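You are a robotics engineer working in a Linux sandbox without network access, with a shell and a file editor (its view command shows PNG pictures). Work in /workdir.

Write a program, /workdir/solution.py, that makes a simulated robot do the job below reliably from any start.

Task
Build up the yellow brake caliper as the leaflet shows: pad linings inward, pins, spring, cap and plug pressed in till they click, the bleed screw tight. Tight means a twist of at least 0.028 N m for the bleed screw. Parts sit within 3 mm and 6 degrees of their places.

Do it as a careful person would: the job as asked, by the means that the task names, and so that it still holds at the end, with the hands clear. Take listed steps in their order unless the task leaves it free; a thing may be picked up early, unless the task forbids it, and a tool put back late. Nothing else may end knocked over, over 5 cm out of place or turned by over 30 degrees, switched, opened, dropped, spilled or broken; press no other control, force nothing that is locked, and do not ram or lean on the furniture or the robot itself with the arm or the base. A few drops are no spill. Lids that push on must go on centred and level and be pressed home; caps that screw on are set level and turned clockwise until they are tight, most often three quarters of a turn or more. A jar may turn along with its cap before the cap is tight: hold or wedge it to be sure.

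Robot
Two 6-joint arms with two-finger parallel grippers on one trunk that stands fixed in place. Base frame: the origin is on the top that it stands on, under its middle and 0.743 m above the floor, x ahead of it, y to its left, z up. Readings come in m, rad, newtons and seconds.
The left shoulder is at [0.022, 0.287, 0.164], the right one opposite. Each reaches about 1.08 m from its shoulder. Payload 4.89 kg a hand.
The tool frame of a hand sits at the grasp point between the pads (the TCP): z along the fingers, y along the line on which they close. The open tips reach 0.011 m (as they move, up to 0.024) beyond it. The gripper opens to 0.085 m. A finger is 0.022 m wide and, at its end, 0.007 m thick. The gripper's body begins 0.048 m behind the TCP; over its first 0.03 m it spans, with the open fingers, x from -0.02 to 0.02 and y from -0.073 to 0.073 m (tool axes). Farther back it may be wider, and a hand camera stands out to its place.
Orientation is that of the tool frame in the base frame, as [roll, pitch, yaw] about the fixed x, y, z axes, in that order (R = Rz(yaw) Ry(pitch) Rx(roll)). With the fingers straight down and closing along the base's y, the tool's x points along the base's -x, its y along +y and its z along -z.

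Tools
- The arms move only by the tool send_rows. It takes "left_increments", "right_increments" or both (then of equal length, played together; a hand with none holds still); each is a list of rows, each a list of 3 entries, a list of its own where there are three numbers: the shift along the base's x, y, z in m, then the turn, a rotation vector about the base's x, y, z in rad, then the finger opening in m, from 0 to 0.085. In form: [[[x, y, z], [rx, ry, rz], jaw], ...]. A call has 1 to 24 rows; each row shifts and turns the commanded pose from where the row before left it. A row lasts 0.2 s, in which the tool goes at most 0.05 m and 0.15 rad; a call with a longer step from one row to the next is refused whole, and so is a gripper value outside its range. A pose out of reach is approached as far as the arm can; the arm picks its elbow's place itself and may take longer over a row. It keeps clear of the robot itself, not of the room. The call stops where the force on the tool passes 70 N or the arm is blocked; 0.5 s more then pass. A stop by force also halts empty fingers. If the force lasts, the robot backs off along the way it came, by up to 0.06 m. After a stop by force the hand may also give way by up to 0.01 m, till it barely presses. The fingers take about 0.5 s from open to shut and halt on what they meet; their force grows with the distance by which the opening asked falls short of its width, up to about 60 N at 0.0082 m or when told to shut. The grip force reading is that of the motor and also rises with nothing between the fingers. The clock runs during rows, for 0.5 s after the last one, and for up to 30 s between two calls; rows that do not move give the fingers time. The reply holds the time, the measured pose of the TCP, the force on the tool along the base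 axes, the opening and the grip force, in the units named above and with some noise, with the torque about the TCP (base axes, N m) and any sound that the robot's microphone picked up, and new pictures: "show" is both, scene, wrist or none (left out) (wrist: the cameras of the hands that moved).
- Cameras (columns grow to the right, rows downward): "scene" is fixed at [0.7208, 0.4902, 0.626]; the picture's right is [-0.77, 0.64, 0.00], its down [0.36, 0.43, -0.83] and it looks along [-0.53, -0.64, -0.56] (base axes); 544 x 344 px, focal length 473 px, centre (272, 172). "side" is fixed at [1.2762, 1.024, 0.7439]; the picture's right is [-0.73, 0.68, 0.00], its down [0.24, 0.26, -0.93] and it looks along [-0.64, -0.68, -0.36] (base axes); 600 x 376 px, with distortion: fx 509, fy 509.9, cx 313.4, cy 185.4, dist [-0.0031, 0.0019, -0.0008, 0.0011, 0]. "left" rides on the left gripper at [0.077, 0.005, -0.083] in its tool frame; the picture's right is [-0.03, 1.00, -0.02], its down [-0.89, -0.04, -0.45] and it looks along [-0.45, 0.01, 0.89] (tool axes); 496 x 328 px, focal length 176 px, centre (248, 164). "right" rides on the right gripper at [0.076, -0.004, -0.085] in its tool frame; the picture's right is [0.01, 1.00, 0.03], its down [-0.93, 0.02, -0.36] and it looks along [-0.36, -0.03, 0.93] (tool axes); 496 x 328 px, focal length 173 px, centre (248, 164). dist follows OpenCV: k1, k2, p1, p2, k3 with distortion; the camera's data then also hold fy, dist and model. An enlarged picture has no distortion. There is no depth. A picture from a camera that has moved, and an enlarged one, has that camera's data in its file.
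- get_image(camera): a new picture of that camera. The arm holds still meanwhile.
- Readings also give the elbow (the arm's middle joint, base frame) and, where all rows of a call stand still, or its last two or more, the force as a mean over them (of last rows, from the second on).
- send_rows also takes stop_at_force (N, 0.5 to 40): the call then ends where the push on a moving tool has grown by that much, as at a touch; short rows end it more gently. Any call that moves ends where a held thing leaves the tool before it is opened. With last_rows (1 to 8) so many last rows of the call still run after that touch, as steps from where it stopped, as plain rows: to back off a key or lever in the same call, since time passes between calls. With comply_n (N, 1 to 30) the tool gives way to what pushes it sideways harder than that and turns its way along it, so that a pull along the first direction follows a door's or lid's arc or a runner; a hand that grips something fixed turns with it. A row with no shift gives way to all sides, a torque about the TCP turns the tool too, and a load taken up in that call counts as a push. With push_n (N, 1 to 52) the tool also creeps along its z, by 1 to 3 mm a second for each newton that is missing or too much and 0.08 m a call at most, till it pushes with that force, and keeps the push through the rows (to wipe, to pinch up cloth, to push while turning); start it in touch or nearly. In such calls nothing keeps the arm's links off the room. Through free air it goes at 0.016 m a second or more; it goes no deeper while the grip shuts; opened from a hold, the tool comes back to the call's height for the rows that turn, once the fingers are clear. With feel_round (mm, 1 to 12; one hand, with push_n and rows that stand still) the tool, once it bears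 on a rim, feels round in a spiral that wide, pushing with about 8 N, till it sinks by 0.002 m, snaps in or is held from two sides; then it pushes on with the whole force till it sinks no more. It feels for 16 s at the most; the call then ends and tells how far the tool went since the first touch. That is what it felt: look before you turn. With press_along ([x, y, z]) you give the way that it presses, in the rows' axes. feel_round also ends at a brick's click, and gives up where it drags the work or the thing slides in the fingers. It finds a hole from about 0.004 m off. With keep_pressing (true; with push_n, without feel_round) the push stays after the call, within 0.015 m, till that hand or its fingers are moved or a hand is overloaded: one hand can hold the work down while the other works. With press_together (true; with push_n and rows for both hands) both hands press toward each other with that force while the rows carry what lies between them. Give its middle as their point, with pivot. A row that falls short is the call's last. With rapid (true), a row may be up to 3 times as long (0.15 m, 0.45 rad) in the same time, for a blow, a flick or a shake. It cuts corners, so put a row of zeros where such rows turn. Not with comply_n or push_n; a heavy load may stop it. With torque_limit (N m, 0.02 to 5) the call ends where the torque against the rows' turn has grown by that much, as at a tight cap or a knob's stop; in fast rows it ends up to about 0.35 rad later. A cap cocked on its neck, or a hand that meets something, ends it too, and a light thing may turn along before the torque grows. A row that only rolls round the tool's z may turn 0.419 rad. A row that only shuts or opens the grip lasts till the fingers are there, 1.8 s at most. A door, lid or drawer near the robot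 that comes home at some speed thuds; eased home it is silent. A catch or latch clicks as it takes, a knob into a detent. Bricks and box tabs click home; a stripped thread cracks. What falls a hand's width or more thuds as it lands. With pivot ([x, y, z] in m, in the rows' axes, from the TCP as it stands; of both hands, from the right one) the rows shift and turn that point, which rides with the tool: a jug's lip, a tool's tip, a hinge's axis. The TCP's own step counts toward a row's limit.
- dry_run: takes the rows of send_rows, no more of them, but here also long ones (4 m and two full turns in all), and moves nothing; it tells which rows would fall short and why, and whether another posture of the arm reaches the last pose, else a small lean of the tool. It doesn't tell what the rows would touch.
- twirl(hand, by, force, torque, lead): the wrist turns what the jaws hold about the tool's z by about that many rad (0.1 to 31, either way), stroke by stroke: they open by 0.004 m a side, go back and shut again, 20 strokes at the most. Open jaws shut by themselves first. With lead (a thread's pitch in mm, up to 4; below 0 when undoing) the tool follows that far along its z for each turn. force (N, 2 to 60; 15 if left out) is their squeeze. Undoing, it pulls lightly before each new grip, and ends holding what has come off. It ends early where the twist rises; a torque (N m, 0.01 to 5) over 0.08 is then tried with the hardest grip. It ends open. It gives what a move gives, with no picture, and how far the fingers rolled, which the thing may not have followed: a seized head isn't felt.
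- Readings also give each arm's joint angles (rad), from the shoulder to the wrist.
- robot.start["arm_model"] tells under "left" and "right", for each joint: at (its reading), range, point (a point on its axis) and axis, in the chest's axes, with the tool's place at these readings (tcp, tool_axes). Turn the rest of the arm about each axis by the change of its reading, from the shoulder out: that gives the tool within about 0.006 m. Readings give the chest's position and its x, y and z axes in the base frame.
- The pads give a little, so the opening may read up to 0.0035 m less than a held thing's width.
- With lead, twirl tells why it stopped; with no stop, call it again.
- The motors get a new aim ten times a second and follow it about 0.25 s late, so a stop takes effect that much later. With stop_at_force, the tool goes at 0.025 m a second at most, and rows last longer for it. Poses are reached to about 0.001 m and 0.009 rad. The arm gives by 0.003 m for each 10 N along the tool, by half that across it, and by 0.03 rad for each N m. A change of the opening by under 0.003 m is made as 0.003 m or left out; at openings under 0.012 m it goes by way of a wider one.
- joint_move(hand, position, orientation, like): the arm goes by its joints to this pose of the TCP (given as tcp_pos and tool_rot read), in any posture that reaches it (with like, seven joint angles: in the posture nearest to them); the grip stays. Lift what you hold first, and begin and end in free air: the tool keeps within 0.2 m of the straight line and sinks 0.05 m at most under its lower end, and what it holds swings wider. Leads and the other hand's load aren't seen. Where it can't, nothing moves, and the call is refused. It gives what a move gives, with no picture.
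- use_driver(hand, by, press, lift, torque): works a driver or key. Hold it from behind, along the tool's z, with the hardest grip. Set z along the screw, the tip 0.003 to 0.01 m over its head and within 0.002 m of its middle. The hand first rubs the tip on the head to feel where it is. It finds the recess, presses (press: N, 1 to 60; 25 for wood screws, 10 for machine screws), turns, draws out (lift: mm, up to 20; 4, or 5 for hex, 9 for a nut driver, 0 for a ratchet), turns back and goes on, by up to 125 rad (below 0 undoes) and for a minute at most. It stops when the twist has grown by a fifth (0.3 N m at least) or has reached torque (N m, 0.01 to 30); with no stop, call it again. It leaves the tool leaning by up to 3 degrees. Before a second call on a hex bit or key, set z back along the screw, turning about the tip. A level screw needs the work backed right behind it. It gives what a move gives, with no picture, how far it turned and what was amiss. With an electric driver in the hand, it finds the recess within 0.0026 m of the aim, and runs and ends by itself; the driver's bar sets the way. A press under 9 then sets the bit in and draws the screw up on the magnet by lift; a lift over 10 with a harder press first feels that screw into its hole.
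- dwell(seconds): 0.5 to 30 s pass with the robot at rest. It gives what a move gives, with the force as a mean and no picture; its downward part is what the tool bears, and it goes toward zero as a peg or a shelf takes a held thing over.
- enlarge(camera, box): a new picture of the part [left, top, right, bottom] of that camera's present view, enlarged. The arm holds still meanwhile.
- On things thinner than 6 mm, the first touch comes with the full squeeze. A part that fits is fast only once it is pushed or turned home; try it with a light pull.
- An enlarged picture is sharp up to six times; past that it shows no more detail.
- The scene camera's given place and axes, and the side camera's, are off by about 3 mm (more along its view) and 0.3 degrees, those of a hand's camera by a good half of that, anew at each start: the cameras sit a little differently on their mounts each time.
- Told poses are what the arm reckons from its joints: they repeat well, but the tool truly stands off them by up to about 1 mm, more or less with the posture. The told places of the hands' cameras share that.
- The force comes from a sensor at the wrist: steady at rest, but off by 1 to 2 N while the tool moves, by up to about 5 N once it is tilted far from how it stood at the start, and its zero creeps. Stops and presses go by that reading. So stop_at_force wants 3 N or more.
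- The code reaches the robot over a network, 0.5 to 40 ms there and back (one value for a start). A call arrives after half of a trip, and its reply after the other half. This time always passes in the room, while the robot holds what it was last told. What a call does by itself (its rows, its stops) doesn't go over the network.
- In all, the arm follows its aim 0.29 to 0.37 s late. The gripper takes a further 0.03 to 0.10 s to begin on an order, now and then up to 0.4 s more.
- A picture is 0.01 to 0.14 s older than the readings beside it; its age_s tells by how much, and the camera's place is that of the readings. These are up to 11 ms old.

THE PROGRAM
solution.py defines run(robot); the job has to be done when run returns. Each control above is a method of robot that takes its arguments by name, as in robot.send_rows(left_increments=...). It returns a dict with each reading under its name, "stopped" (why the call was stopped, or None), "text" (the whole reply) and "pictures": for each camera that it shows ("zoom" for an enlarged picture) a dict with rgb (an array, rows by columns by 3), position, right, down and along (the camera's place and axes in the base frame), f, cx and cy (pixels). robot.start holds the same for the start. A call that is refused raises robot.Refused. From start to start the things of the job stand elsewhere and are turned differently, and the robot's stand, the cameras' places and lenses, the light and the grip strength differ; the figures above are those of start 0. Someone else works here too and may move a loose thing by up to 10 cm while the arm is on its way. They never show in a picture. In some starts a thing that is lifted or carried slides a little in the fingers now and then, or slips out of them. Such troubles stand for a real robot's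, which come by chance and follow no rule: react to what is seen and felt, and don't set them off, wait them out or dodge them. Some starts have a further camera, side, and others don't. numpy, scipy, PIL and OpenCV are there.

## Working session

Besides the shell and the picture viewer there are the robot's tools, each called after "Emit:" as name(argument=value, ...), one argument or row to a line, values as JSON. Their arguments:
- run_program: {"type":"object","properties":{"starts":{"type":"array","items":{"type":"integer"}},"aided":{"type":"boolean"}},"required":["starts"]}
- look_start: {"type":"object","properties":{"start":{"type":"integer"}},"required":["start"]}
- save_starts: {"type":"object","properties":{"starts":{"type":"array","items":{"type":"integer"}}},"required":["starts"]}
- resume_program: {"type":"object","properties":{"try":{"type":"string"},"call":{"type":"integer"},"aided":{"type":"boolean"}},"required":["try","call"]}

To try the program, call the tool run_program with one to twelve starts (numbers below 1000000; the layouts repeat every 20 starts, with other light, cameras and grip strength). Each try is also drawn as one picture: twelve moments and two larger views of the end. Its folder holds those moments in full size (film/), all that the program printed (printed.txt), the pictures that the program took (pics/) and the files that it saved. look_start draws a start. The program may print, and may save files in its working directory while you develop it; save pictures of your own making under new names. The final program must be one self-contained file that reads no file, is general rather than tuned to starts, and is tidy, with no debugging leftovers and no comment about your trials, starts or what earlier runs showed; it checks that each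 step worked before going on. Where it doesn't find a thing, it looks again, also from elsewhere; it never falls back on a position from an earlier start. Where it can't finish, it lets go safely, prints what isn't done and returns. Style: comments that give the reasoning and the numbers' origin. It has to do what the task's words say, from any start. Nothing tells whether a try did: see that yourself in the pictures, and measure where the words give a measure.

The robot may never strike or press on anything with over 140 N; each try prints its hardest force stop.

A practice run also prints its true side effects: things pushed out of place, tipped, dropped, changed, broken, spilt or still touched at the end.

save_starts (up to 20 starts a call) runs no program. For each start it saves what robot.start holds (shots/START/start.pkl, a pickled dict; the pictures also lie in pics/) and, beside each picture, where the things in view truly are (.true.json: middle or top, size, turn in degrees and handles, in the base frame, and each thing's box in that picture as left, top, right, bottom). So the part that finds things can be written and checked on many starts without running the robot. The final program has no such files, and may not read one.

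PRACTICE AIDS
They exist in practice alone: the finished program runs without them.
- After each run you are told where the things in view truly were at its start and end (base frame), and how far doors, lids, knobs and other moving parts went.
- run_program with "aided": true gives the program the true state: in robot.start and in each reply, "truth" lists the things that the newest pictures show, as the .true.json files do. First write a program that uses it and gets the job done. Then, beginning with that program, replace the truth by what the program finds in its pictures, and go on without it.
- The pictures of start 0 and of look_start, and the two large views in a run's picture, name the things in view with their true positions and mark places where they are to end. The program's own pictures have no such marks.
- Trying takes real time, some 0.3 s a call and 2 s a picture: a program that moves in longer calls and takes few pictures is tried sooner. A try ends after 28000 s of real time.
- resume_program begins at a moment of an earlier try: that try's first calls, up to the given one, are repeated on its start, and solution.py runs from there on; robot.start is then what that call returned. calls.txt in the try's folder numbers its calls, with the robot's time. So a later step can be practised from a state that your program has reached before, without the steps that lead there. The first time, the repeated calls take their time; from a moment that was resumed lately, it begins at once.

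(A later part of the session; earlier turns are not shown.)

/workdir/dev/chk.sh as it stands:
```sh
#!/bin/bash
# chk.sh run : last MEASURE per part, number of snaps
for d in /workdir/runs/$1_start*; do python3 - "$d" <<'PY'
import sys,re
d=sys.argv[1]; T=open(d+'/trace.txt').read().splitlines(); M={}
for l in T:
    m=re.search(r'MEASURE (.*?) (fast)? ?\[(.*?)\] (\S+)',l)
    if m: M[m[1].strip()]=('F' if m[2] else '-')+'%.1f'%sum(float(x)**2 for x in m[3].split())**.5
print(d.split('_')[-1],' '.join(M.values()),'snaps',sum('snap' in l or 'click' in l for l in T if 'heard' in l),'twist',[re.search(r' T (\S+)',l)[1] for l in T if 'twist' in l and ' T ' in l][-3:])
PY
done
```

Emit:
run_program(
  starts=[239,246,243,263,266,286,273,293,279,299,319,306],
)

```text
start 239: the program ran to its end; ended at 751 s after 593 calls; force stops 0; side effects: none; picture: runs/055_start239/film.png
truly, at the start (base frame, m): caliper pad middle [0.123, 0.279, 0.046], turned 81.0 degrees; caliper pad middle [0.189, 0.269, 0.046], turned 81.0 degrees; pad pin middle [0.115, -0.146, 0.028], turned -126.0 degrees; pad pin middle [0.088, -0.185, 0.028], turned -126.0 degrees; pad spring middle [0.263, 0.106, 0.01], turned -94.0 degrees; dust cap middle [0.031, -0.193, 0.023], turned 76.0 degrees; inlet plug middle [0.072, -0.29, 0.018], turned 130.0 degrees; leaflet middle [0.423, -0.178, 0.131], turned -110.0 degrees; brake cleaner can middle [0.643, 0.477, 0.111], turned -88.0 degrees
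truly, at the end (base frame, m): caliper pad middle [0.159, 0.028, 0.065], turned -96.0 degrees; caliper pad middle [0.122, 0.033, 0.065], turned 84.0 degrees; pad pin middle [0.132, 0.008, 0.092], turned -97.0 degrees; pad pin middle [0.137, 0.053, 0.092], turned -97.0 degrees; pad spring middle [0.14, 0.03, 0.101], turned -96.0 degrees; bleed screw middle [0.178, -0.027, 0.102], turned 88.0 degrees; dust cap middle [0.178, -0.027, 0.114], turned 81.0 degrees; inlet plug middle [0.189, 0.078, 0.1], turned -160.0 degrees
front pad: stopped in row 5 (right hand): the held thing left the tool; the commanded pose is now the measured one
spring: it is no longer where it was seen
inlet plug: stopped in row 6 (left hand): the held thing left the tool; the commanded pose is now the measured one
real 951 s, cpu 120, 115 pictures, 227 MB

start 246: the program ran to its end; ended at 708 s after 531 calls; force stops 0; side effects: none; picture: runs/055_start246/film.png
truly, at the start (base frame, m): caliper pad middle [0.054, 0.135, 0.044], turned 90.0 degrees; caliper pad middle [0.123, 0.135, 0.044], turned 90.0 degrees; pad pin middle [0.221, -0.234, 0.025], turned -83.0 degrees; pad pin middle [0.227, -0.283, 0.025], turned -83.0 degrees; pad spring middle [0.194, 0.23, 0.006], turned -93.0 degrees; bleed screw middle [0.284, -0.326, 0.017], turned -40.0 degrees; dust cap middle [0.198, -0.328, 0.02], turned -157.0 degrees; inlet plug middle [0.29, -0.376, 0.015], turned -92.0 degrees; brake cleaner can middle [0.564, 0.404, 0.108], turned -78.0 degrees; leaflet middle [0.44, -0.158, 0.129], turned -90.0 degrees; small parts block middle [0.236, -0.307, 0.009], turned -83.0 degrees
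truly, at the end (base frame, m): caliper pad middle [0.115, -0.052, 0.064], turned 90.0 degrees; caliper pad middle [0.154, -0.052, 0.064], turned -91.0 degrees; pad pin middle [0.129, -0.028, 0.092], turned -91.0 degrees; pad pin middle [0.128, -0.076, 0.092], turned -91.0 degrees; pad spring middle [0.134, -0.052, 0.102], turned -91.0 degrees; bleed screw middle [0.179, -0.108, 0.103], turned -13.0 degrees; dust cap middle [0.179, -0.108, 0.116], turned -140.0 degrees; inlet plug middle [0.181, 0.003, 0.1], turned -100.0 degrees
real 859 s, cpu 94, 106 pictures, 228 MB

start 243: the program ran to its end; ended at 671 s after 531 calls; force stops 0; side effects: none; picture: runs/055_start243/film.png
truly, at the start (base frame, m): caliper pad middle [0.066, 0.225, 0.047], turned -52.0 degrees; caliper pad middle [0.12, 0.266, 0.047], turned -52.0 degrees; pad pin middle [0.129, -0.152, 0.029], turned -78.0 degrees; pad pin middle [0.139, -0.2, 0.029], turned -78.0 degrees; pad spring middle [0.265, 0.158, 0.01], turned -86.0 degrees; bleed screw middle [0.198, -0.237, 0.021], turned -24.0 degrees; dust cap middle [0.107, -0.25, 0.024], turned -46.0 degrees; inlet plug middle [0.208, -0.285, 0.018], turned -5.0 degrees; leaflet middle [0.494, 0.128, 0.13], turned -103.0 degrees; pad rack middle [0.093, 0.245, 0.012], turned -52.0 degrees
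truly, at the end (base frame, m): caliper pad middle [0.113, 0.049, 0.066], turned 95.0 degrees; caliper pad middle [0.151, 0.053, 0.066], turned -85.0 degrees; pad pin middle [0.124, 0.073, 0.094], turned -85.0 degrees; pad pin middle [0.128, 0.027, 0.094], turned -86.0 degrees; pad spring middle [0.132, 0.051, 0.104], turned -85.0 degrees; bleed screw middle [0.182, 0.0, 0.105], turned -66.0 degrees; dust cap middle [0.182, 0.0, 0.118], turned -25.0 degrees; inlet plug middle [0.172, 0.109, 0.102], turned 19.0 degrees
spring: it is no longer where it was seen
real 873 s, cpu 114, 115 pictures, 235 MB

start 263: the program ran to its end; ended at 706 s after 543 calls; force stops 0; side effects: none; picture: runs/055_start263/film.png
truly, at the start (base frame, m): caliper pad middle [0.066, 0.225, 0.047], turned -52.0 degrees; caliper pad middle [0.12, 0.266, 0.047], turned -52.0 degrees; pad pin middle [0.129, -0.152, 0.029], turned -78.0 degrees; pad pin middle [0.139, -0.2, 0.029], turned -78.0 degrees; pad spring middle [0.265, 0.158, 0.01], turned -86.0 degrees; bleed screw middle [0.198, -0.237, 0.021], turned -24.0 degrees; dust cap middle [0.107, -0.25, 0.024], turned -46.0 degrees; inlet plug middle [0.208, -0.285, 0.018], turned -5.0 degrees; leaflet middle [0.494, 0.128, 0.13], turned -103.0 degrees
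truly, at the end (base frame, m): caliper pad middle [0.152, 0.052, 0.066], turned -85.0 degrees; caliper pad middle [0.113, 0.049, 0.066], turned 95.0 degrees; pad pin middle [0.124, 0.073, 0.094], turned -85.0 degrees; pad pin middle [0.128, 0.027, 0.094], turned -85.0 degrees; pad spring middle [0.132, 0.051, 0.104], turned -85.0 degrees; bleed screw middle [0.182, 0.0, 0.105], turned -67.0 degrees; dust cap middle [0.182, 0.0, 0.118], turned -26.0 degrees; inlet plug middle [0.172, 0.109, 0.102], turned 17.0 degrees
second pin: the fingers met its head for its shank, so it is further in
second pin: the fingers met its head for its shank, so it is further in
second pin: the fingers met its head for its shank, so it is further in
real 878 s, cpu 93, 118 pictures, 225 MB

start 266: the program ran to its end; ended at 605 s after 478 calls; force stops 0; side effects: none; picture: runs/055_start266/film.png
truly, at the start (base frame, m): caliper pad middle [0.054, 0.135, 0.044], turned 90.0 degrees; caliper pad middle [0.123, 0.135, 0.044], turned 90.0 degrees; pad pin middle [0.221, -0.234, 0.025], turned -83.0 degrees; pad pin middle [0.227, -0.283, 0.025], turned -83.0 degrees; pad spring middle [0.194, 0.23, 0.006], turned -93.0 degrees; bleed screw middle [0.284, -0.326, 0.017], turned -40.0 degrees; inlet plug middle [0.29, -0.376, 0.015], turned -92.0 degrees; leaflet middle [0.44, -0.158, 0.129], turned -90.0 degrees
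truly, at the end (base frame, m): caliper pad middle [0.115, -0.052, 0.064], turned 89.0 degrees; caliper pad middle [0.154, -0.052, 0.064], turned -91.0 degrees; pad pin middle [0.128, -0.028, 0.092], turned -91.0 degrees; pad pin middle [0.128, -0.076, 0.092], turned -91.0 degrees; pad spring middle [0.134, -0.052, 0.102], turned -91.0 degrees; bleed screw middle [0.179, -0.108, 0.103], turned -16.0 degrees; dust cap middle [0.179, -0.108, 0.116], turned -160.0 degrees; inlet plug middle [0.181, 0.003, 0.1], turned -104.0 degrees
real 762 s, cpu 81, 104 pictures, 224 MB

start 286: the program ran to its end; ended at 614 s after 488 calls; force stops 0; side effects: none; picture: runs/055_start286/film.png
truly, at the start (base frame, m): caliper pad middle [0.054, 0.135, 0.044], turned 90.0 degrees; caliper pad middle [0.123, 0.135, 0.044], turned 90.0 degrees; pad pin middle [0.221, -0.234, 0.025], turned -83.0 degrees; pad pin middle [0.227, -0.283, 0.025], turned -83.0 degrees; pad spring middle [0.194, 0.23, 0.006], turned -93.0 degrees; bleed screw middle [0.284, -0.326, 0.017], turned -40.0 degrees; dust cap middle [0.198, -0.328, 0.02], turned -157.0 degrees; inlet plug middle [0.29, -0.376, 0.015], turned -92.0 degrees; leaflet middle [0.44, -0.158, 0.129], turned -90.0 degrees; copper paste tub middle [0.602, -0.892, 0.043], turned -82.0 degrees
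truly, at the end (base frame, m): caliper pad middle [0.154, -0.053, 0.064], turned -91.0 degrees; caliper pad middle [0.115, -0.051, 0.064], turned 89.0 degrees; pad pin middle [0.129, -0.028, 0.092], turned -91.0 degrees; pad pin middle [0.128, -0.076, 0.092], turned -91.0 degrees; pad spring middle [0.134, -0.052, 0.102], turned -91.0 degrees; bleed screw middle [0.179, -0.108, 0.103], turned -16.0 degrees; dust cap middle [0.179, -0.108, 0.116], turned -161.0 degrees; inlet plug middle [0.181, 0.003, 0.1], turned -101.0 degrees
real 807 s, cpu 93, 107 pictures, 229 MB

start 273: the program ran to its end; ended at 434 s after 284 calls; force stops 0; side effects: none; picture: runs/055_start273/film.png
truly, at the start (base frame, m): caliper pad middle [0.17, 0.236, 0.042], turned 77.0 degrees; caliper pad middle [0.235, 0.222, 0.042], turned 77.0 degrees; pad pin middle [0.127, -0.155, 0.024], turned -126.0 degrees; pad pin middle [0.1, -0.194, 0.024], turned -126.0 degrees; pad spring middle [0.337, 0.197, 0.006], turned -103.0 degrees; bleed screw middle [0.111, -0.261, 0.016], turned -93.0 degrees; dust cap middle [0.041, -0.194, 0.019], turned 105.0 degrees; inlet plug middle [0.083, -0.3, 0.014], turned 51.0 degrees; leaflet middle [0.404, -0.134, 0.117], turned -74.0 degrees; brake cleaner can middle [0.629, 0.516, 0.093], turned -87.0 degrees
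truly, at the end (base frame, m): caliper pad middle [0.21, 0.227, 0.023], turned 78.0 degrees; caliper pad middle [0.158, 0.053, 0.061], turned -95.0 degrees; pad pin middle [0.127, -0.155, 0.024], turned -126.0 degrees; pad pin middle [0.1, -0.194, 0.024], turned -126.0 degrees; pad spring middle [0.337, 0.197, 0.006], turned -103.0 degrees; bleed screw middle [0.111, -0.261, 0.016], turned -93.0 degrees; dust cap middle [0.041, -0.194, 0.019], turned 105.0 degrees; inlet plug middle [0.083, -0.3, 0.014], turned 51.0 degrees
back pad: stopped in row 5 (right hand): the held thing left the tool; the commanded pose is now the measured one
front pad: stopped in row 4 (right hand): the held thing left the tool; the commanded pose is now the measured one
front pad: neither hand has room to take it
front pad: neither hand has room to take it
front pad: neither hand has room to take it
Stopped: the front pad could not be put in. Not fitted: front pad, first pin, second pin, spring, bleed screw, inlet plug, dust cap
real 792 s, cpu 248, 133 pictures, 226 MB

start 293: the program ran to its end; ended at 573 s after 449 calls; force stops 0; side effects: none; picture: runs/055_start293/film.png
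truly, at the start (base frame, m): caliper pad middle [0.17, 0.236, 0.042], turned 77.0 degrees; caliper pad middle [0.235, 0.222, 0.042], turned 77.0 degrees; pad pin middle [0.127, -0.155, 0.024], turned -126.0 degrees; pad pin middle [0.1, -0.194, 0.024], turned -126.0 degrees; pad spring middle [0.337, 0.197, 0.006], turned -103.0 degrees; bleed screw middle [0.111, -0.261, 0.016], turned -93.0 degrees; dust cap middle [0.041, -0.194, 0.019], turned 105.0 degrees; inlet plug middle [0.083, -0.3, 0.014], turned 51.0 degrees; brake cleaner can middle [0.629, 0.516, 0.093], turned -87.0 degrees; leaflet middle [0.404, -0.134, 0.117], turned -74.0 degrees; pad rack middle [0.203, 0.229, 0.007], turned -103.0 degrees
truly, at the end (base frame, m): caliper pad middle [0.159, 0.053, 0.061], turned -95.0 degrees; caliper pad middle [0.121, 0.056, 0.061], turned 85.0 degrees; pad pin middle [0.136, 0.078, 0.088], turned -95.0 degrees; pad pin middle [0.132, 0.032, 0.088], turned -95.0 degrees; pad spring middle [0.14, 0.055, 0.098], turned -95.0 degrees; bleed screw middle [0.179, -0.002, 0.099], turned -61.0 degrees; dust cap middle [0.179, -0.002, 0.111], turned 131.0 degrees; inlet plug middle [0.188, 0.104, 0.096], turned 81.0 degrees
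real 762 s, cpu 84, 109 pictures, 224 MB

start 279: the program ran to its end; ended at 615 s after 479 calls; force stops 0; side effects: none; picture: runs/055_start279/film.png
truly, at the start (base frame, m): caliper pad middle [0.123, 0.279, 0.046], turned 81.0 degrees; caliper pad middle [0.189, 0.269, 0.046], turned 81.0 degrees; pad pin middle [0.115, -0.146, 0.028], turned -126.0 degrees; pad pin middle [0.088, -0.185, 0.028], turned -126.0 degrees; pad spring middle [0.263, 0.106, 0.01], turned -94.0 degrees; bleed screw middle [0.099, -0.251, 0.021], turned -116.0 degrees; dust cap middle [0.031, -0.193, 0.023], turned 76.0 degrees; inlet plug middle [0.072, -0.29, 0.018], turned 130.0 degrees; leaflet middle [0.423, -0.178, 0.131], turned -110.0 degrees; brake cleaner can middle [0.643, 0.477, 0.111], turned -88.0 degrees; pad rack middle [0.155, 0.276, 0.012], turned -99.0 degrees
truly, at the end (base frame, m): caliper pad middle [0.122, 0.031, 0.065], turned 83.0 degrees; caliper pad middle [0.159, 0.028, 0.065], turned -96.0 degrees; pad pin middle [0.131, 0.008, 0.092], turned -96.0 degrees; pad pin middle [0.136, 0.053, 0.092], turned -96.0 degrees; pad spring middle [0.14, 0.03, 0.101], turned -96.0 degrees; bleed screw middle [0.178, -0.027, 0.102], turned 88.0 degrees; dust cap middle [0.178, -0.027, 0.114], turned 86.0 degrees; inlet plug middle [0.189, 0.078, 0.1], turned 160.0 degrees
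real 796 s, cpu 86, 101 pictures, 224 MB

start 299: the program ran to its end; ended at 645 s after 514 calls; force stops 0; side effects: none; picture: runs/055_start299/film.png
truly, at the start (base frame, m): caliper pad middle [0.123, 0.279, 0.046], turned 81.0 degrees; caliper pad middle [0.189, 0.269, 0.046], turned 81.0 degrees; pad pin middle [0.115, -0.146, 0.028], turned -126.0 degrees; pad pin middle [0.088, -0.185, 0.028], turned -126.0 degrees; pad spring middle [0.263, 0.106, 0.01], turned -94.0 degrees; bleed screw middle [0.099, -0.251, 0.021], turned -116.0 degrees; dust cap middle [0.031, -0.193, 0.023], turned 76.0 degrees; inlet plug middle [0.072, -0.29, 0.018], turned 130.0 degrees; brake cleaner can middle [0.643, 0.477, 0.111], turned -88.0 degrees; leaflet middle [0.423, -0.178, 0.131], turned -110.0 degrees
truly, at the end (base frame, m): caliper pad middle [0.159, 0.028, 0.065], turned -96.0 degrees; caliper pad middle [0.122, 0.031, 0.065], turned 84.0 degrees; pad pin middle [0.137, 0.053, 0.092], turned -96.0 degrees; pad pin middle [0.132, 0.008, 0.092], turned -97.0 degrees; pad spring middle [0.14, 0.03, 0.101], turned -96.0 degrees; bleed screw middle [0.178, -0.027, 0.102], turned 91.0 degrees; dust cap middle [0.178, -0.027, 0.114], turned 100.0 degrees; inlet plug middle [0.189, 0.078, 0.1], turned 159.0 degrees
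real 847 s, cpu 87, 108 pictures, 227 MB

start 319: the program ran to its end; ended at 625 s after 481 calls; force stops 0; side effects: none; picture: runs/055_start319/film.png
truly, at the start (base frame, m): caliper pad middle [0.123, 0.279, 0.046], turned 81.0 degrees; caliper pad middle [0.189, 0.269, 0.046], turned 81.0 degrees; pad pin middle [0.115, -0.146, 0.028], turned -126.0 degrees; pad pin middle [0.088, -0.185, 0.028], turned -126.0 degrees; pad spring middle [0.263, 0.106, 0.01], turned -94.0 degrees; bleed screw middle [0.099, -0.251, 0.021], turned -116.0 degrees; dust cap middle [0.031, -0.193, 0.023], turned 76.0 degrees; inlet plug middle [0.072, -0.29, 0.018], turned 130.0 degrees; leaflet middle [0.423, -0.178, 0.131], turned -110.0 degrees; brake cleaner can middle [0.643, 0.477, 0.111], turned -88.0 degrees
truly, at the end (base frame, m): caliper pad middle [0.122, 0.032, 0.065], turned 83.0 degrees; caliper pad middle [0.159, 0.029, 0.065], turned -96.0 degrees; pad pin middle [0.137, 0.053, 0.092], turned -96.0 degrees; pad pin middle [0.132, 0.008, 0.092], turned -96.0 degrees; pad spring middle [0.14, 0.03, 0.101], turned -97.0 degrees; bleed screw middle [0.178, -0.027, 0.102], turned 91.0 degrees; dust cap middle [0.178, -0.027, 0.114], turned 83.0 degrees; inlet plug middle [0.189, 0.078, 0.1], turned 159.0 degrees
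real 814 s, cpu 86, 107 pictures, 227 MB

start 306: the program ran to its end; ended at 608 s after 478 calls; force stops 0; side effects: none; picture: runs/055_start306/film.png
truly, at the start (base frame, m): caliper pad middle [0.054, 0.135, 0.044], turned 90.0 degrees; caliper pad middle [0.123, 0.135, 0.044], turned 90.0 degrees; pad pin middle [0.221, -0.234, 0.025], turned -83.0 degrees; pad pin middle [0.227, -0.283, 0.025], turned -83.0 degrees; pad spring middle [0.194, 0.23, 0.006], turned -93.0 degrees; bleed screw middle [0.284, -0.326, 0.017], turned -40.0 degrees; dust cap middle [0.198, -0.328, 0.02], turned -157.0 degrees; inlet plug middle [0.29, -0.376, 0.015], turned -92.0 degrees; leaflet middle [0.44, -0.158, 0.129], turned -90.0 degrees; small parts block middle [0.236, -0.307, 0.009], turned -83.0 degrees
truly, at the end (base frame, m): caliper pad middle [0.115, -0.051, 0.064], turned 90.0 degrees; caliper pad middle [0.154, -0.053, 0.064], turned -91.0 degrees; pad pin middle [0.127, -0.028, 0.092], turned -91.0 degrees; pad pin middle [0.128, -0.076, 0.092], turned -91.0 degrees; pad spring middle [0.134, -0.052, 0.102], turned -91.0 degrees; bleed screw middle [0.179, -0.108, 0.103], turned -15.0 degrees; dust cap middle [0.179, -0.108, 0.116], turned -141.0 degrees; inlet plug middle [0.181, 0.003, 0.1], turned -99.0 degrees
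real 799 s, cpu 94, 109 pictures, 228 MB
```

```bash
cd /workdir && ls && cat mk.sh && wc -l src/*.py && dev/chk.sh 055 2>&1 | tail -40
```

```text
__pycache__
data
dev
mk.sh
mont.py
par.sh
pics
runs
shots
solution.py
src
src_bak10
start0
v
#!/bin/bash
# mk.sh [extra dev files]: builds solution.py from src (plus the extras)
cd /workdir; cat src/*.py > solution.py
for f in "$@"; do echo >> solution.py; cat dev/$f >> solution.py; done
python -m py_compile solution.py && wc -l solution.py
   109 src/a_head.py
   113 src/b_shape.py
   157 src/c_models.py
   101 src/d_arm.py
   238 src/e_vision.py
   265 src/f_search.py
   144 src/g_rig.py
    91 src/h_room.py
   132 src/i_bench.py
   262 src/j_parts.py
   332 src/k_survey.py
   393 src/l_job.py
  2337 total
start239 -0.7 -0.9 F0.4 F0.2 F0.1 F0.4 F0.3 F0.4 snaps 5 twist ['0.16', '0.16', '0.15']
start243 -0.7 -0.5 F0.5 F0.5 F0.2 F0.1 F0.2 F0.7 snaps 5 twist ['0.11', '0.1', '0.11']
start246 -0.6 -0.8 F0.1 F0.4 F0.1 F0.2 F0.1 F0.3 snaps 5 twist ['0.09', '0.09', '0.09']
start263 -0.7 -0.6 F0.4 F0.1 F0.1 F0.4 F0.3 F0.7 snaps 5 twist ['0.17', '0.17', '0.17']
start266 -0.7 -0.8 F0.2 F0.5 F0.1 F0.1 F0.3 F0.5 snaps 5 twist ['0.09', '0.1', '0.1']
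start273 -0.4 snaps 0 twist []
start279 -0.4 -0.7 F0.5 F0.8 F0.2 F0.2 F0.2 F1.3 snaps 5 twist ['0.18', '0.18', '0.17']
start286 -1.0 -0.3 F0.3 F0.3 F0.1 F0.2 F0.2 F0.8 snaps 5 twist ['0.13', '0.12', '0.13']
start293 -1.0 -0.8 F0.2 F0.4 F0.2 F0.3 F0.1 F0.5 snaps 5 twist ['0.12', '0.13', '0.12']
start299 -1.3 -0.7 F0.2 F0.3 F0.2 F0.1 F0.1 F0.2 snaps 5 twist ['0.13', '0.13', '0.12']
start306 -1.4 -0.4 F1.2 F0.3 F0.1 F0.3 F0.1 F1.0 snaps 5 twist ['0.18', '0.18', '0.18']
start319 -1.1 -0.5 F0.5 F0.7 F0.1 F0.2 F0.2 F0.8 snaps 5 twist ['0.16', '0.16', '0.16']
```

```bash
cd /workdir && cat src/l_job.py
```

```text
# ---------------------------------------------------------------------------------------------
# The job
# ---------------------------------------------------------------------------------------------

# Forces in N: a touch; more than a pin's sliding takes (4 to 11); more than any catch takes (49).
TOUCH, SNAG, FIRMEST = 7.0, 13.0, 55.0
PITCH, TWIST = 1.0 * MM, 0.085  # the screw's thread, and three times the N m that count as tight
ATTEMPTS, DEAD_ENDS = 12, 3  # for one part; a pin that is fed in hand over hand takes several grips


class Job:
    def __init__(self, robot):
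        # In the leaflet's order. The linings face the disc, the pins enter at the washers, and the
        # caliper's plate names its +x boss BLEED and the other one INLET.
        self.parts = [
            Part("back pad", PAD_KIND, at(0, 23.3, 103.3)),
            Part("front pad", PAD_KIND, at(0, -23.3, 103.3, 180)),
            Part("first pin", PIN_KIND, at(-PIN_X, WASHER_Y, PIN_Z, 90)),
            Part("second pin", PIN_KIND, at(PIN_X, WASHER_Y, PIN_Z, 90)),
            Part("spring", SPRING_KIND, at(0, 0, 91.8)),
            Part("bleed screw", SCREW_KIND, at(BOSS_X, BOSS_Y, 121.5)),
            Part("inlet plug", PLUG_KIND, at(-BOSS_X, BOSS_Y, 114.5)),
            Part("dust cap", CAP_KIND, at(BOSS_X, BOSS_Y, 124.2))]
        self.rig = Rig(robot)
        self.bench = Bench(self.rig)
        self.survey = Survey(self.bench, self.parts)
        self.caliper = self.survey.caliper
        self.done = []

    def build(self):
        self.survey.look_around()
        for part in self.parts:
            self.install(part)
            self.done.append(part)

    def install(self, part):
        """Takes a part to its seat. Whatever goes wrong, it lets go, looks, and starts from there."""
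        dead_ends = 0
        for _ in range(ATTEMPTS):
            try:
                if not part.pose:
                    self.survey.find(part)
                    if part.shape is CAP and not is_begun(part, part.pose, self.caliper):
                        self.survey.tell_ends(part)
                if self.attempt(part):
                    return
            except MISHAPS as trouble:
                print(f"{part.name}: {trouble}")
                if part.pose and not isinstance(trouble, (OutOfReach, Misjudged)):
                    part.lose(part.pose.p)
                dead_ends += isinstance(trouble, DeadEnd)
                if dead_ends == DEAD_ENDS:
                    break
        raise Trouble(f"the {part.name} could not be put in")

    def attempt(self, part):
        """One grip on a part, from taking it to letting go. Returns whether it is in."""
        begun, origin = is_begun(part, part.pose, self.caliper), part.pose
        plan = self.choose_plan(part, begun)
        try:
            self.survey.calibrate(plan.hand)
            self.take(part, plan, begun)
            if plan.rest:
                self.lift(plan.hand)
                self.put_away(part, plan, plan.rest)
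                return False
            if begun:
                self.straighten(part, plan)
            if not (self.slide(part, plan) if begun else self.carry_in(part, plan)):
                raise Trouble("it snags on its way in")
            if part.shape is SCREW and not plan.grip.short:
                self.tighten(part, plan)
            elif part.kind.clicks:
                furthest = plan.grip.short + 2 * MM if plan.grip.short else -2.5 * MM
                self.press(part, plan.hand, self.holding(part, plan, furthest))
        except MISHAPS as trouble:
            part.failures.append(plan)
            part.barred += [plan] * isinstance(trouble, OutOfReach)
            self.put_away(part, plan, origin)
            raise
        self.let_go(part, plan)
        return self.is_seated(part, plan)

    def choose_plan(self, part, begun):
        """Straight to the seat if that can be done; else the part is first laid down where it can."""
        def to_seat(part):
            return best_plan(part, plans_to_seat(part, self.caliper), self.bench, begun)

        plan, laid = to_seat(part), Part(part.name, part.kind, part.seat)
        if plan:
            return plan
        for laid.pose in [] if begun else resting_poses(part, self.survey.clearings()):
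            plan = best_plan(part, plans_to_lay_down(part, laid.pose), self.bench, begun)
            if plan and to_seat(laid):
                return plan
        raise DeadEnd("neither hand has room to take it")

    def take(self, part, plan, begun):
        """Grips a part, after a last look at it from just above."""
        rig, hand, grip = self.rig, plan.hand, plan.grip
        self.bench.make_way(hand, plan.tools)
        rig.jaws[hand] = opening(grip)
        self.bench.travel(hand, hovering(tool_at(part.pose, grip)))
        if not begun:
            shots = rig.close_ups([hand], part.pose.out(part.shape.skin), 8 * MM)
            if not shots or not self.survey.confirm(part, shots):
                raise Trouble("it is no longer where it was seen")
        tool = tool_at(part.pose, grip)
        if not rig.reaches(hand, [tool]):
            raise OutOfReach(f"the {hand} hand cannot get down to it this way")
        rig.settle(hand, tool @ Pose(-0.025 * Z), within=1.5 * MM)
        stopped = rig.move(hand, tool, stop_at_force=TOUCH)
        if not stopped:
            rig.settle(hand, tool, within=0.7 * MM)
        if stopped or not self.shut_on(part, plan):
            felt = rig.gap(hand)
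            rig.grip(hand, opening(grip))
            rig.move(hand, hovering(tool))
            if begun and part.shape is PIN and not stopped and felt > grip.width + 2 * MM:
                part.pose = part.pose @ Pose(10 * MM * X)
                raise Misjudged("the fingers met its head for its shank, so it is further in")
            raise Trouble("the fingers met something on their way down" if stopped else "the fingers missed it")
        # The fingers centre it between them.
        held, meant = rig.tool(hand).inverse() @ part.pose, tool.inverse() @ part.pose
        part.pose, part.hand = held.shifted((meant.p - held.p) * Y), hand
        part.fast &= abs(self.to_go(part, plan)) < 3 * MM

    def shut_on(self, part, plan):
        """Shuts the fingers on a part; returns whether they hold it. If it is thick enough for that,
        they meet it lightly first: on the top of a round thing, the full squeeze would wedge them."""
        light, full = plan.grip.width * self.bench.size - 3.5 * MM, max(0, plan.grip.width - part.kind.squeeze)
        for jaw in (light, full) if light > full + 4 * MM else (full,):
            self.rig.grip(plan.hand, jaw)
            if not self.holds(part, plan):
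                return False
        return True

    def holds(self, part, plan):
        """Whether the fingers' opening is that of the part. The cap flattens, so there the motor's
        force tells: 10 N or more with it, next to none without, as the jaws are not told to shut."""
        width, gap = plan.grip.width * self.bench.size, self.rig.gap(plan.hand)
        flattened = part.shape is CAP and self.rig.readings[f"{plan.hand}_gripper_force"] > 5
        return (flattened or gap > width - 2.5 * MM) and gap < width + 2 * MM

    def holding(self, part, plan, back, up=0.0):
        """The tool's pose that has the held part so far before its seat, and so far over its way."""
        tool = on_way(part, plan.seat, self.caliper, back) @ part.pose.inverse()
        return Pose(tool.p + up * Z, tool.R)

    def lift(self, hand):
        """Draws a part straight up out of its holder."""
        stopped = self.rig.shift(hand, 0.035 * Z, pace=0.008)
        if stopped:
            raise Trouble(stopped)

    def carry_in(self, part, plan):
        """Lifts a part, carries it over, sees how it sits in the fingers, lines it up and slides it in."""
        rig, hand, kind, gripped = self.rig, plan.hand, part.kind, part.pose
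        self.lift(hand)
        self.bench.travel(hand, self.holding(part, plan, kind.stroke + STAND_OFF, 2 * OVER_SEAT))
        # If it misses, it may stick out further than it seemed to: each try sets out further back.
        # It may also have slid unseen, or only seemed to: the tries differ in what they believe.
        for further, lead in ((0, 0.15), (4 * MM, 0.05), (8 * MM, 0.3)):
            start = kind.stroke + STAND_OFF + further
            rig.move(hand, self.holding(part, plan, start, OVER_SEAT), stop_at_force=TOUCH)
            skin = (rig.tool(hand) @ part.pose).out(part.shape.skin)
            shots = self.survey.close_look(hand, np.vstack([skin, skin - OVER_SEAT * Z]))
            self.see_in_hand(part, plan, shots, gripped, lead)
            rig.settle(hand, self.holding(part, plan, start, OVER_SEAT), part.pose.out(kind.nose), 2 * MM)
            if rig.move(hand, self.holding(part, plan, start), stop_at_force=TOUCH):
                continue
            rig.settle(hand, self.holding(part, plan, start), part.pose.out(kind.nose))
            if self.slide(part, plan):
                return True
            rig.move(hand, *self.along_way(part, plan, start), pace=0.008)
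        return False

    def to_go(self, part, plan):
        """How far the held part is before its seat."""
        return short_of_seat(part, self.rig.tool(plan.hand) @ part.pose, self.caliper)[0]

    def along_way(self, part, plan, back):
        """Tool poses that take the held part on along its way, or back, to so far before its seat."""
        now = self.to_go(part, plan)
        poses = [self.holding(part, plan, step) for step in np.linspace(now, back, 2 + int(abs(now - back) / (5 * MM)))]
        return [pose.shifted(self.rig.tool(plan.hand).p - poses[0].p) for pose in poses[1:]]

    def straighten(self, part, plan):
        """Lines up a part that has tilted in its hole."""
        if self.to_go(part, plan) > 30 * MM:
            self.rig.settle(plan.hand, self.holding(part, plan, self.to_go(part, plan)))

    def see_in_hand(self, part, plan, shots, pose, lead):
        """Measures a part that was gripped at a pose. Between flat pads it can only slide, and turn
        about their normal; a pose far from the first one has to match better by the lead."""
        if not self.holds(part, plan):
            raise Trouble("it slipped out of the fingers")
        shape, others = part.shape, self.bench.others()
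        if shape is CAP:
            across = pose.R[1]
            flattening = 1 - (self.rig.gap(plan.hand) + 0.5 * MM) / (plan.grip.width * pose.s)
            shape = Shape([(CAP.corners - flattening * np.outer(CAP.corners @ across, across)) / MM])
        doubts = np.array([3 * MM, 0.3 * MM, 3 * MM, 0.005, 0.05, 0.005, 0])
        best, pads = Body(shape, pose, plan.hand), Pose((finger_reach(plan.grip.width) - 7 * MM) * Z)
        if fit(best, shots, doubts, NEAR, others, hinge=pads) < SURE:
            slid = [Body(shape, pads @ at(x, 0, z, 0, tip * Y) @ pads.inverse() @ pose, plan.hand)
                    for x in (-5, 0, 5) for z in (0, 5) for tip in (-20, -8, 0, 8, 20)]
            rival = max(slid, key=lambda body: fit(body, shots, doubts, NEAR, others, hinge=pads))
            best = rival if rival.match > best.match + lead else best
        if best.match < 0.3:
            raise Trouble("it does not show in the fingers as it should")
        part.pose = best.pose

    def slide(self, part, plan):
        """Slides a held part in till it bears on its seat, or as far as the grip allows. Where it
        snags, it feels round for the opening; a pin is pushed more firmly too, as one that enters
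        aslant binds in its lug. Returns whether it got there."""
        rig, hand, kind, short = self.rig, plan.hand, part.kind, plan.grip.short
        way = self.caliper.pose.R @ kind.way
        rig.tare(hand)
        rig.clicked, snags = False, 0
        while snags < 4:
            before = self.to_go(part, plan)
            stopped = rig.move(hand, *self.along_way(part, plan, short or min(before, 0) - 2 * MM),
                               stop_at_force=SNAG + 4 * snags if part.shape is PIN else TOUCH)
            part.fast |= rig.clicked
            if not self.holds(part, plan):
                raise Trouble("it slipped out of the fingers")
            if part.fast or self.to_go(part, plan) < max(short + 2 * MM, kind.bears):
                return bool(part.shape is not PIN or part.fast or (stopped and not short) or self.is_threaded(hand))
            if before - self.to_go(part, plan) < 1.5 * MM:
                if self.fingers_meet(plan.hand, way) and is_begun(part, rig.tool(hand) @ part.pose, self.caliper):
                    return True
                snags += 1
                if 1 < snags < 4:
                    rig.stay(hand, 4, push_n=SNAG, feel_round=4, press_along=way.tolist())
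                    rig.ease(hand)
                    if short_of_seat(part, rig.tool(hand) @ part.pose, self.caliper)[1] > 7 * MM:
                        break
        return False

    def is_threaded(self, hand):
        """Whether a held pin is in its lug and has not ridden over it: then it resists a step aside."""
        rig = self.rig
        rig.ease(hand)
        tool, before = rig.tool(hand), rig.force(hand)
        aside = tool.R[:, 1] * np.sign(tool.R[:, 1] @ tool.p)  # away from the mast
        rig.shift(hand, 5 * MM * aside)
        resists = (before - rig.force(hand)) @ aside > 4
        rig.shift(hand, -5 * MM * aside)
        return resists

    def fingers_meet(self, hand, way):
        """Whether it is the fingers that bear on the caliper, as they do when a part has slid in them."""
        tips = gripper_shape(round(self.rig.gap(hand), 3)).patch.skin
        return CALIPER.clearance(self.caliper.pose.into(self.rig.tool(hand).out(tips) + 2 * MM * way)) < 0.3 * MM

    def press(self, part, hand, furthest):
        """Presses harder and harder till the part clicks, or the tool has got as far as it may. The
        arm bends aside under load, so it gives way sideways to keep the push straight. Returns whether
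        it came to the firmest push."""
        rig, way = self.rig, self.caliper.pose.R @ part.kind.way
        for step in range(40):
            load, to_go = rig.load(hand), (furthest.p - rig.tool(hand).p) @ way
            if part.fast or -load @ way > FIRMEST or to_go < 0:
                break
            if step == 0 and to_go > 10 * MM:
                rig.shift(hand, (to_go - 2 * MM) * way, stop_at_force=35)
            else:
                rig.shift(hand, 2.5 * MM * way + GIVE / 3 * (load - (load @ way) * way))
            part.fast |= rig.clicked
        firm = -rig.load(hand) @ way > FIRMEST
        rig.ease(hand)
        return firm

    def thumb_home(self, part, plan):
        """Presses a part home from behind with the shut fingers, which cannot slide on it. Returns
        whether it came to the firmest push."""
        rig, hand, way = self.rig, plan.hand, self.caliper.pose.R @ part.kind.way
        seat = self.caliper.pose @ plan.seat
        tool, corners = tool_at(seat, plan.grip), gripper_shape(0).corners
        tips = tool.out(corners[corners[:, 2] > finger_reach(0) - 12 * MM])
        seated = tool.shifted(way * ((seat.out(part.shape.corners) @ way).min() - (tips @ way).max()))
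        behind = seated.shifted(-way * (short_of_seat(part, part.pose, self.caliper)[0] + 4 * MM))
        room = self.bench.room(hand, but=part)
        if min(room.around(Posture(hand, pose), 0, ROOM_AT_WORK) for pose in (behind, hovering(behind))) < 0:
            return False
        rig.jaws[hand], firm = 0, False
        rig.move(hand, hovering(behind))
        if not rig.move(hand, behind, stop_at_force=TOUCH):
            rig.settle(hand, behind, within=MM)
            rig.tare(hand)
            firm = self.press(part, hand, seated.shifted(3 * MM * way))
            rig.shift(hand, -4 * MM * way)
        rig.move(hand, hovering(rig.tool(hand)), pace=0.015)
        rig.grip(hand, opening(plan.grip))
        return firm

    def tighten(self, screw, plan):
        """Runs the screw in stroke by stroke, and tightens it till the wrist reads the twist."""
        rig, hand, shut = self.rig, plan.hand, self.rig.jaws[plan.hand]
        rig.ease(hand)
        start = rig.tool(hand)
        back = self.to_go(screw, plan)
        axis = (start @ screw.pose).out(-0.02 * Z) - start.p
        # It seats after 6 to 8 turns; the last of them is made slowly, as the arm stops late.
        for _ in range(round(10 * math.tau / STROKE)):
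            pace = 0.14 if back > 1.2 * MM else 0.07
            if rig.roll(hand, STROKE, pace, PITCH, pivot=axis.tolist(), torque_limit=TWIST):
                break
            back -= PITCH * STROKE / math.tau
            rig.grip(hand, opening(plan.grip))
            rig.roll(hand, -STROKE, 0.418)
            pose = on_way(screw, plan.seat, self.caliper, max(back, 0))
            screw.pose, axis = tool_at(pose, plan.grip).inverse() @ pose, ZERO
            rig.settle(hand, tool_at(pose, plan.grip), within=MM)
            rig.grip(hand, shut)
            if not self.holds(screw, plan):
                raise Trouble("the fingers lost its hexagon")
        else:
            raise Trouble("its thread has not taken")
        for _ in range(12):
            before = rig.tool(hand)
            if rig.roll(hand, 0.2, 0.02, torque_limit=TWIST) and norm(turn_between(before.R, rig.tool(hand).R)) < 0.03:
                break
        # A stop lets the twist fall off again, so it is built up by tiny steps and read at rest.
        for _ in range(10):
            rig.roll(hand, 0.005, 0.005)
            screw.fast = rig.twist(hand) > TWIST
            if screw.fast:
                break

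    def let_go(self, part, plan):
        rig, hand = self.rig, plan.hand
        rig.ease(hand)
        part.pose, part.hand = rig.tool(hand) @ part.pose, None
        rig.grip(hand, opening(plan.grip))
        rig.move(hand, hovering(rig.tool(hand)), pace=0.015)

    def put_away(self, part, plan, pose):
        """Frees the hand: a part that it holds stays in its hole, or is set down at a pose; with no
        way there, on what is below."""
        rig, hand = self.rig, plan.hand
        if not part.hand:
            return
        if self.holds(part, plan) and not is_begun(part, rig.tool(hand) @ part.pose, self.caliper):
            tool = pose @ part.pose.inverse()
            with contextlib.suppress(Trouble):
                self.bench.travel(hand, Pose(tool.p + 0.035 * Z, tool.R))
                rig.settle(hand, Pose(tool.p + 0.02 * Z, tool.R))
            rig.tare(hand)
            rig.shift(hand, (tool.p - rig.tool(hand).p - 2 * MM) * Z, stop_at_force=TOUCH)
        self.let_go(part, plan)
        part.lose(part.pose.out(part.shape.middle))

    def measure(self, part, hand):
        """Measures where a part has ended up in the caliper; returns how far from its seat."""
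        part.fast |= part.kind.clicks and self.rig.clicked  # a catch may take only as the fingers open
        shots = self.survey.close_look(hand, part.pose.out(part.shape.skin))
        way, likely = self.caliper.pose.R @ part.kind.way, part.pose
        if part.shape is PIN:  # its holes set it straight, and its catch draws it home
            back = 0 if part.fast else max(0, short_of_seat(part, part.pose, self.caliper)[0])
            likely = on_way(part, part.seat, self.caliper, back)
        best = self.survey.in_hole(part, shots, [likely.shifted(-more * MM * way) for more in (0, 4, 8)])
        if best.match < 0.3:
            raise Trouble("it does not show where it was let go")
        part.pose = best.pose
        return norm(self.caliper.pose.into(part.pose.out(part.shape.middle)) - part.seat.out(part.shape.middle))

    def is_seated(self, part, plan):
        """Whether a part is in its place and fast; one that the grip failed to push home is pressed
        again. One that sits right and does not yield to the firmest push has clicked unheard."""
        off, short = self.measure(part, plan.hand), plan.grip.short
        if part.kind.clicks and not part.fast and (short and short + 8 * MM) <= off < part.kind.bears + 7 * MM:
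            firm = self.thumb_home(part, plan)
            off = self.measure(part, plan.hand)
            part.fast |= firm and off < MM
        return off < 2.5 * MM and part.pose.lean < 5 * DEG and (part.fast or part.shape is PAD)

    def stand_clear(self):
        """Takes both hands up and away, the one that was at work first."""
        for hand in sorted(HANDS, key=lambda hand: hand != self.bench.busy):
            with contextlib.suppress(Trouble):
                self.bench.fold(hand)


def run(robot):
    job = Job(robot)
    try:
        job.build()
    except MISHAPS as trouble:
        print(f"Stopped: {trouble}. Not fitted:", ", ".join(part.name for part in job.parts[len(job.done):]))
    job.stand_clear()
```

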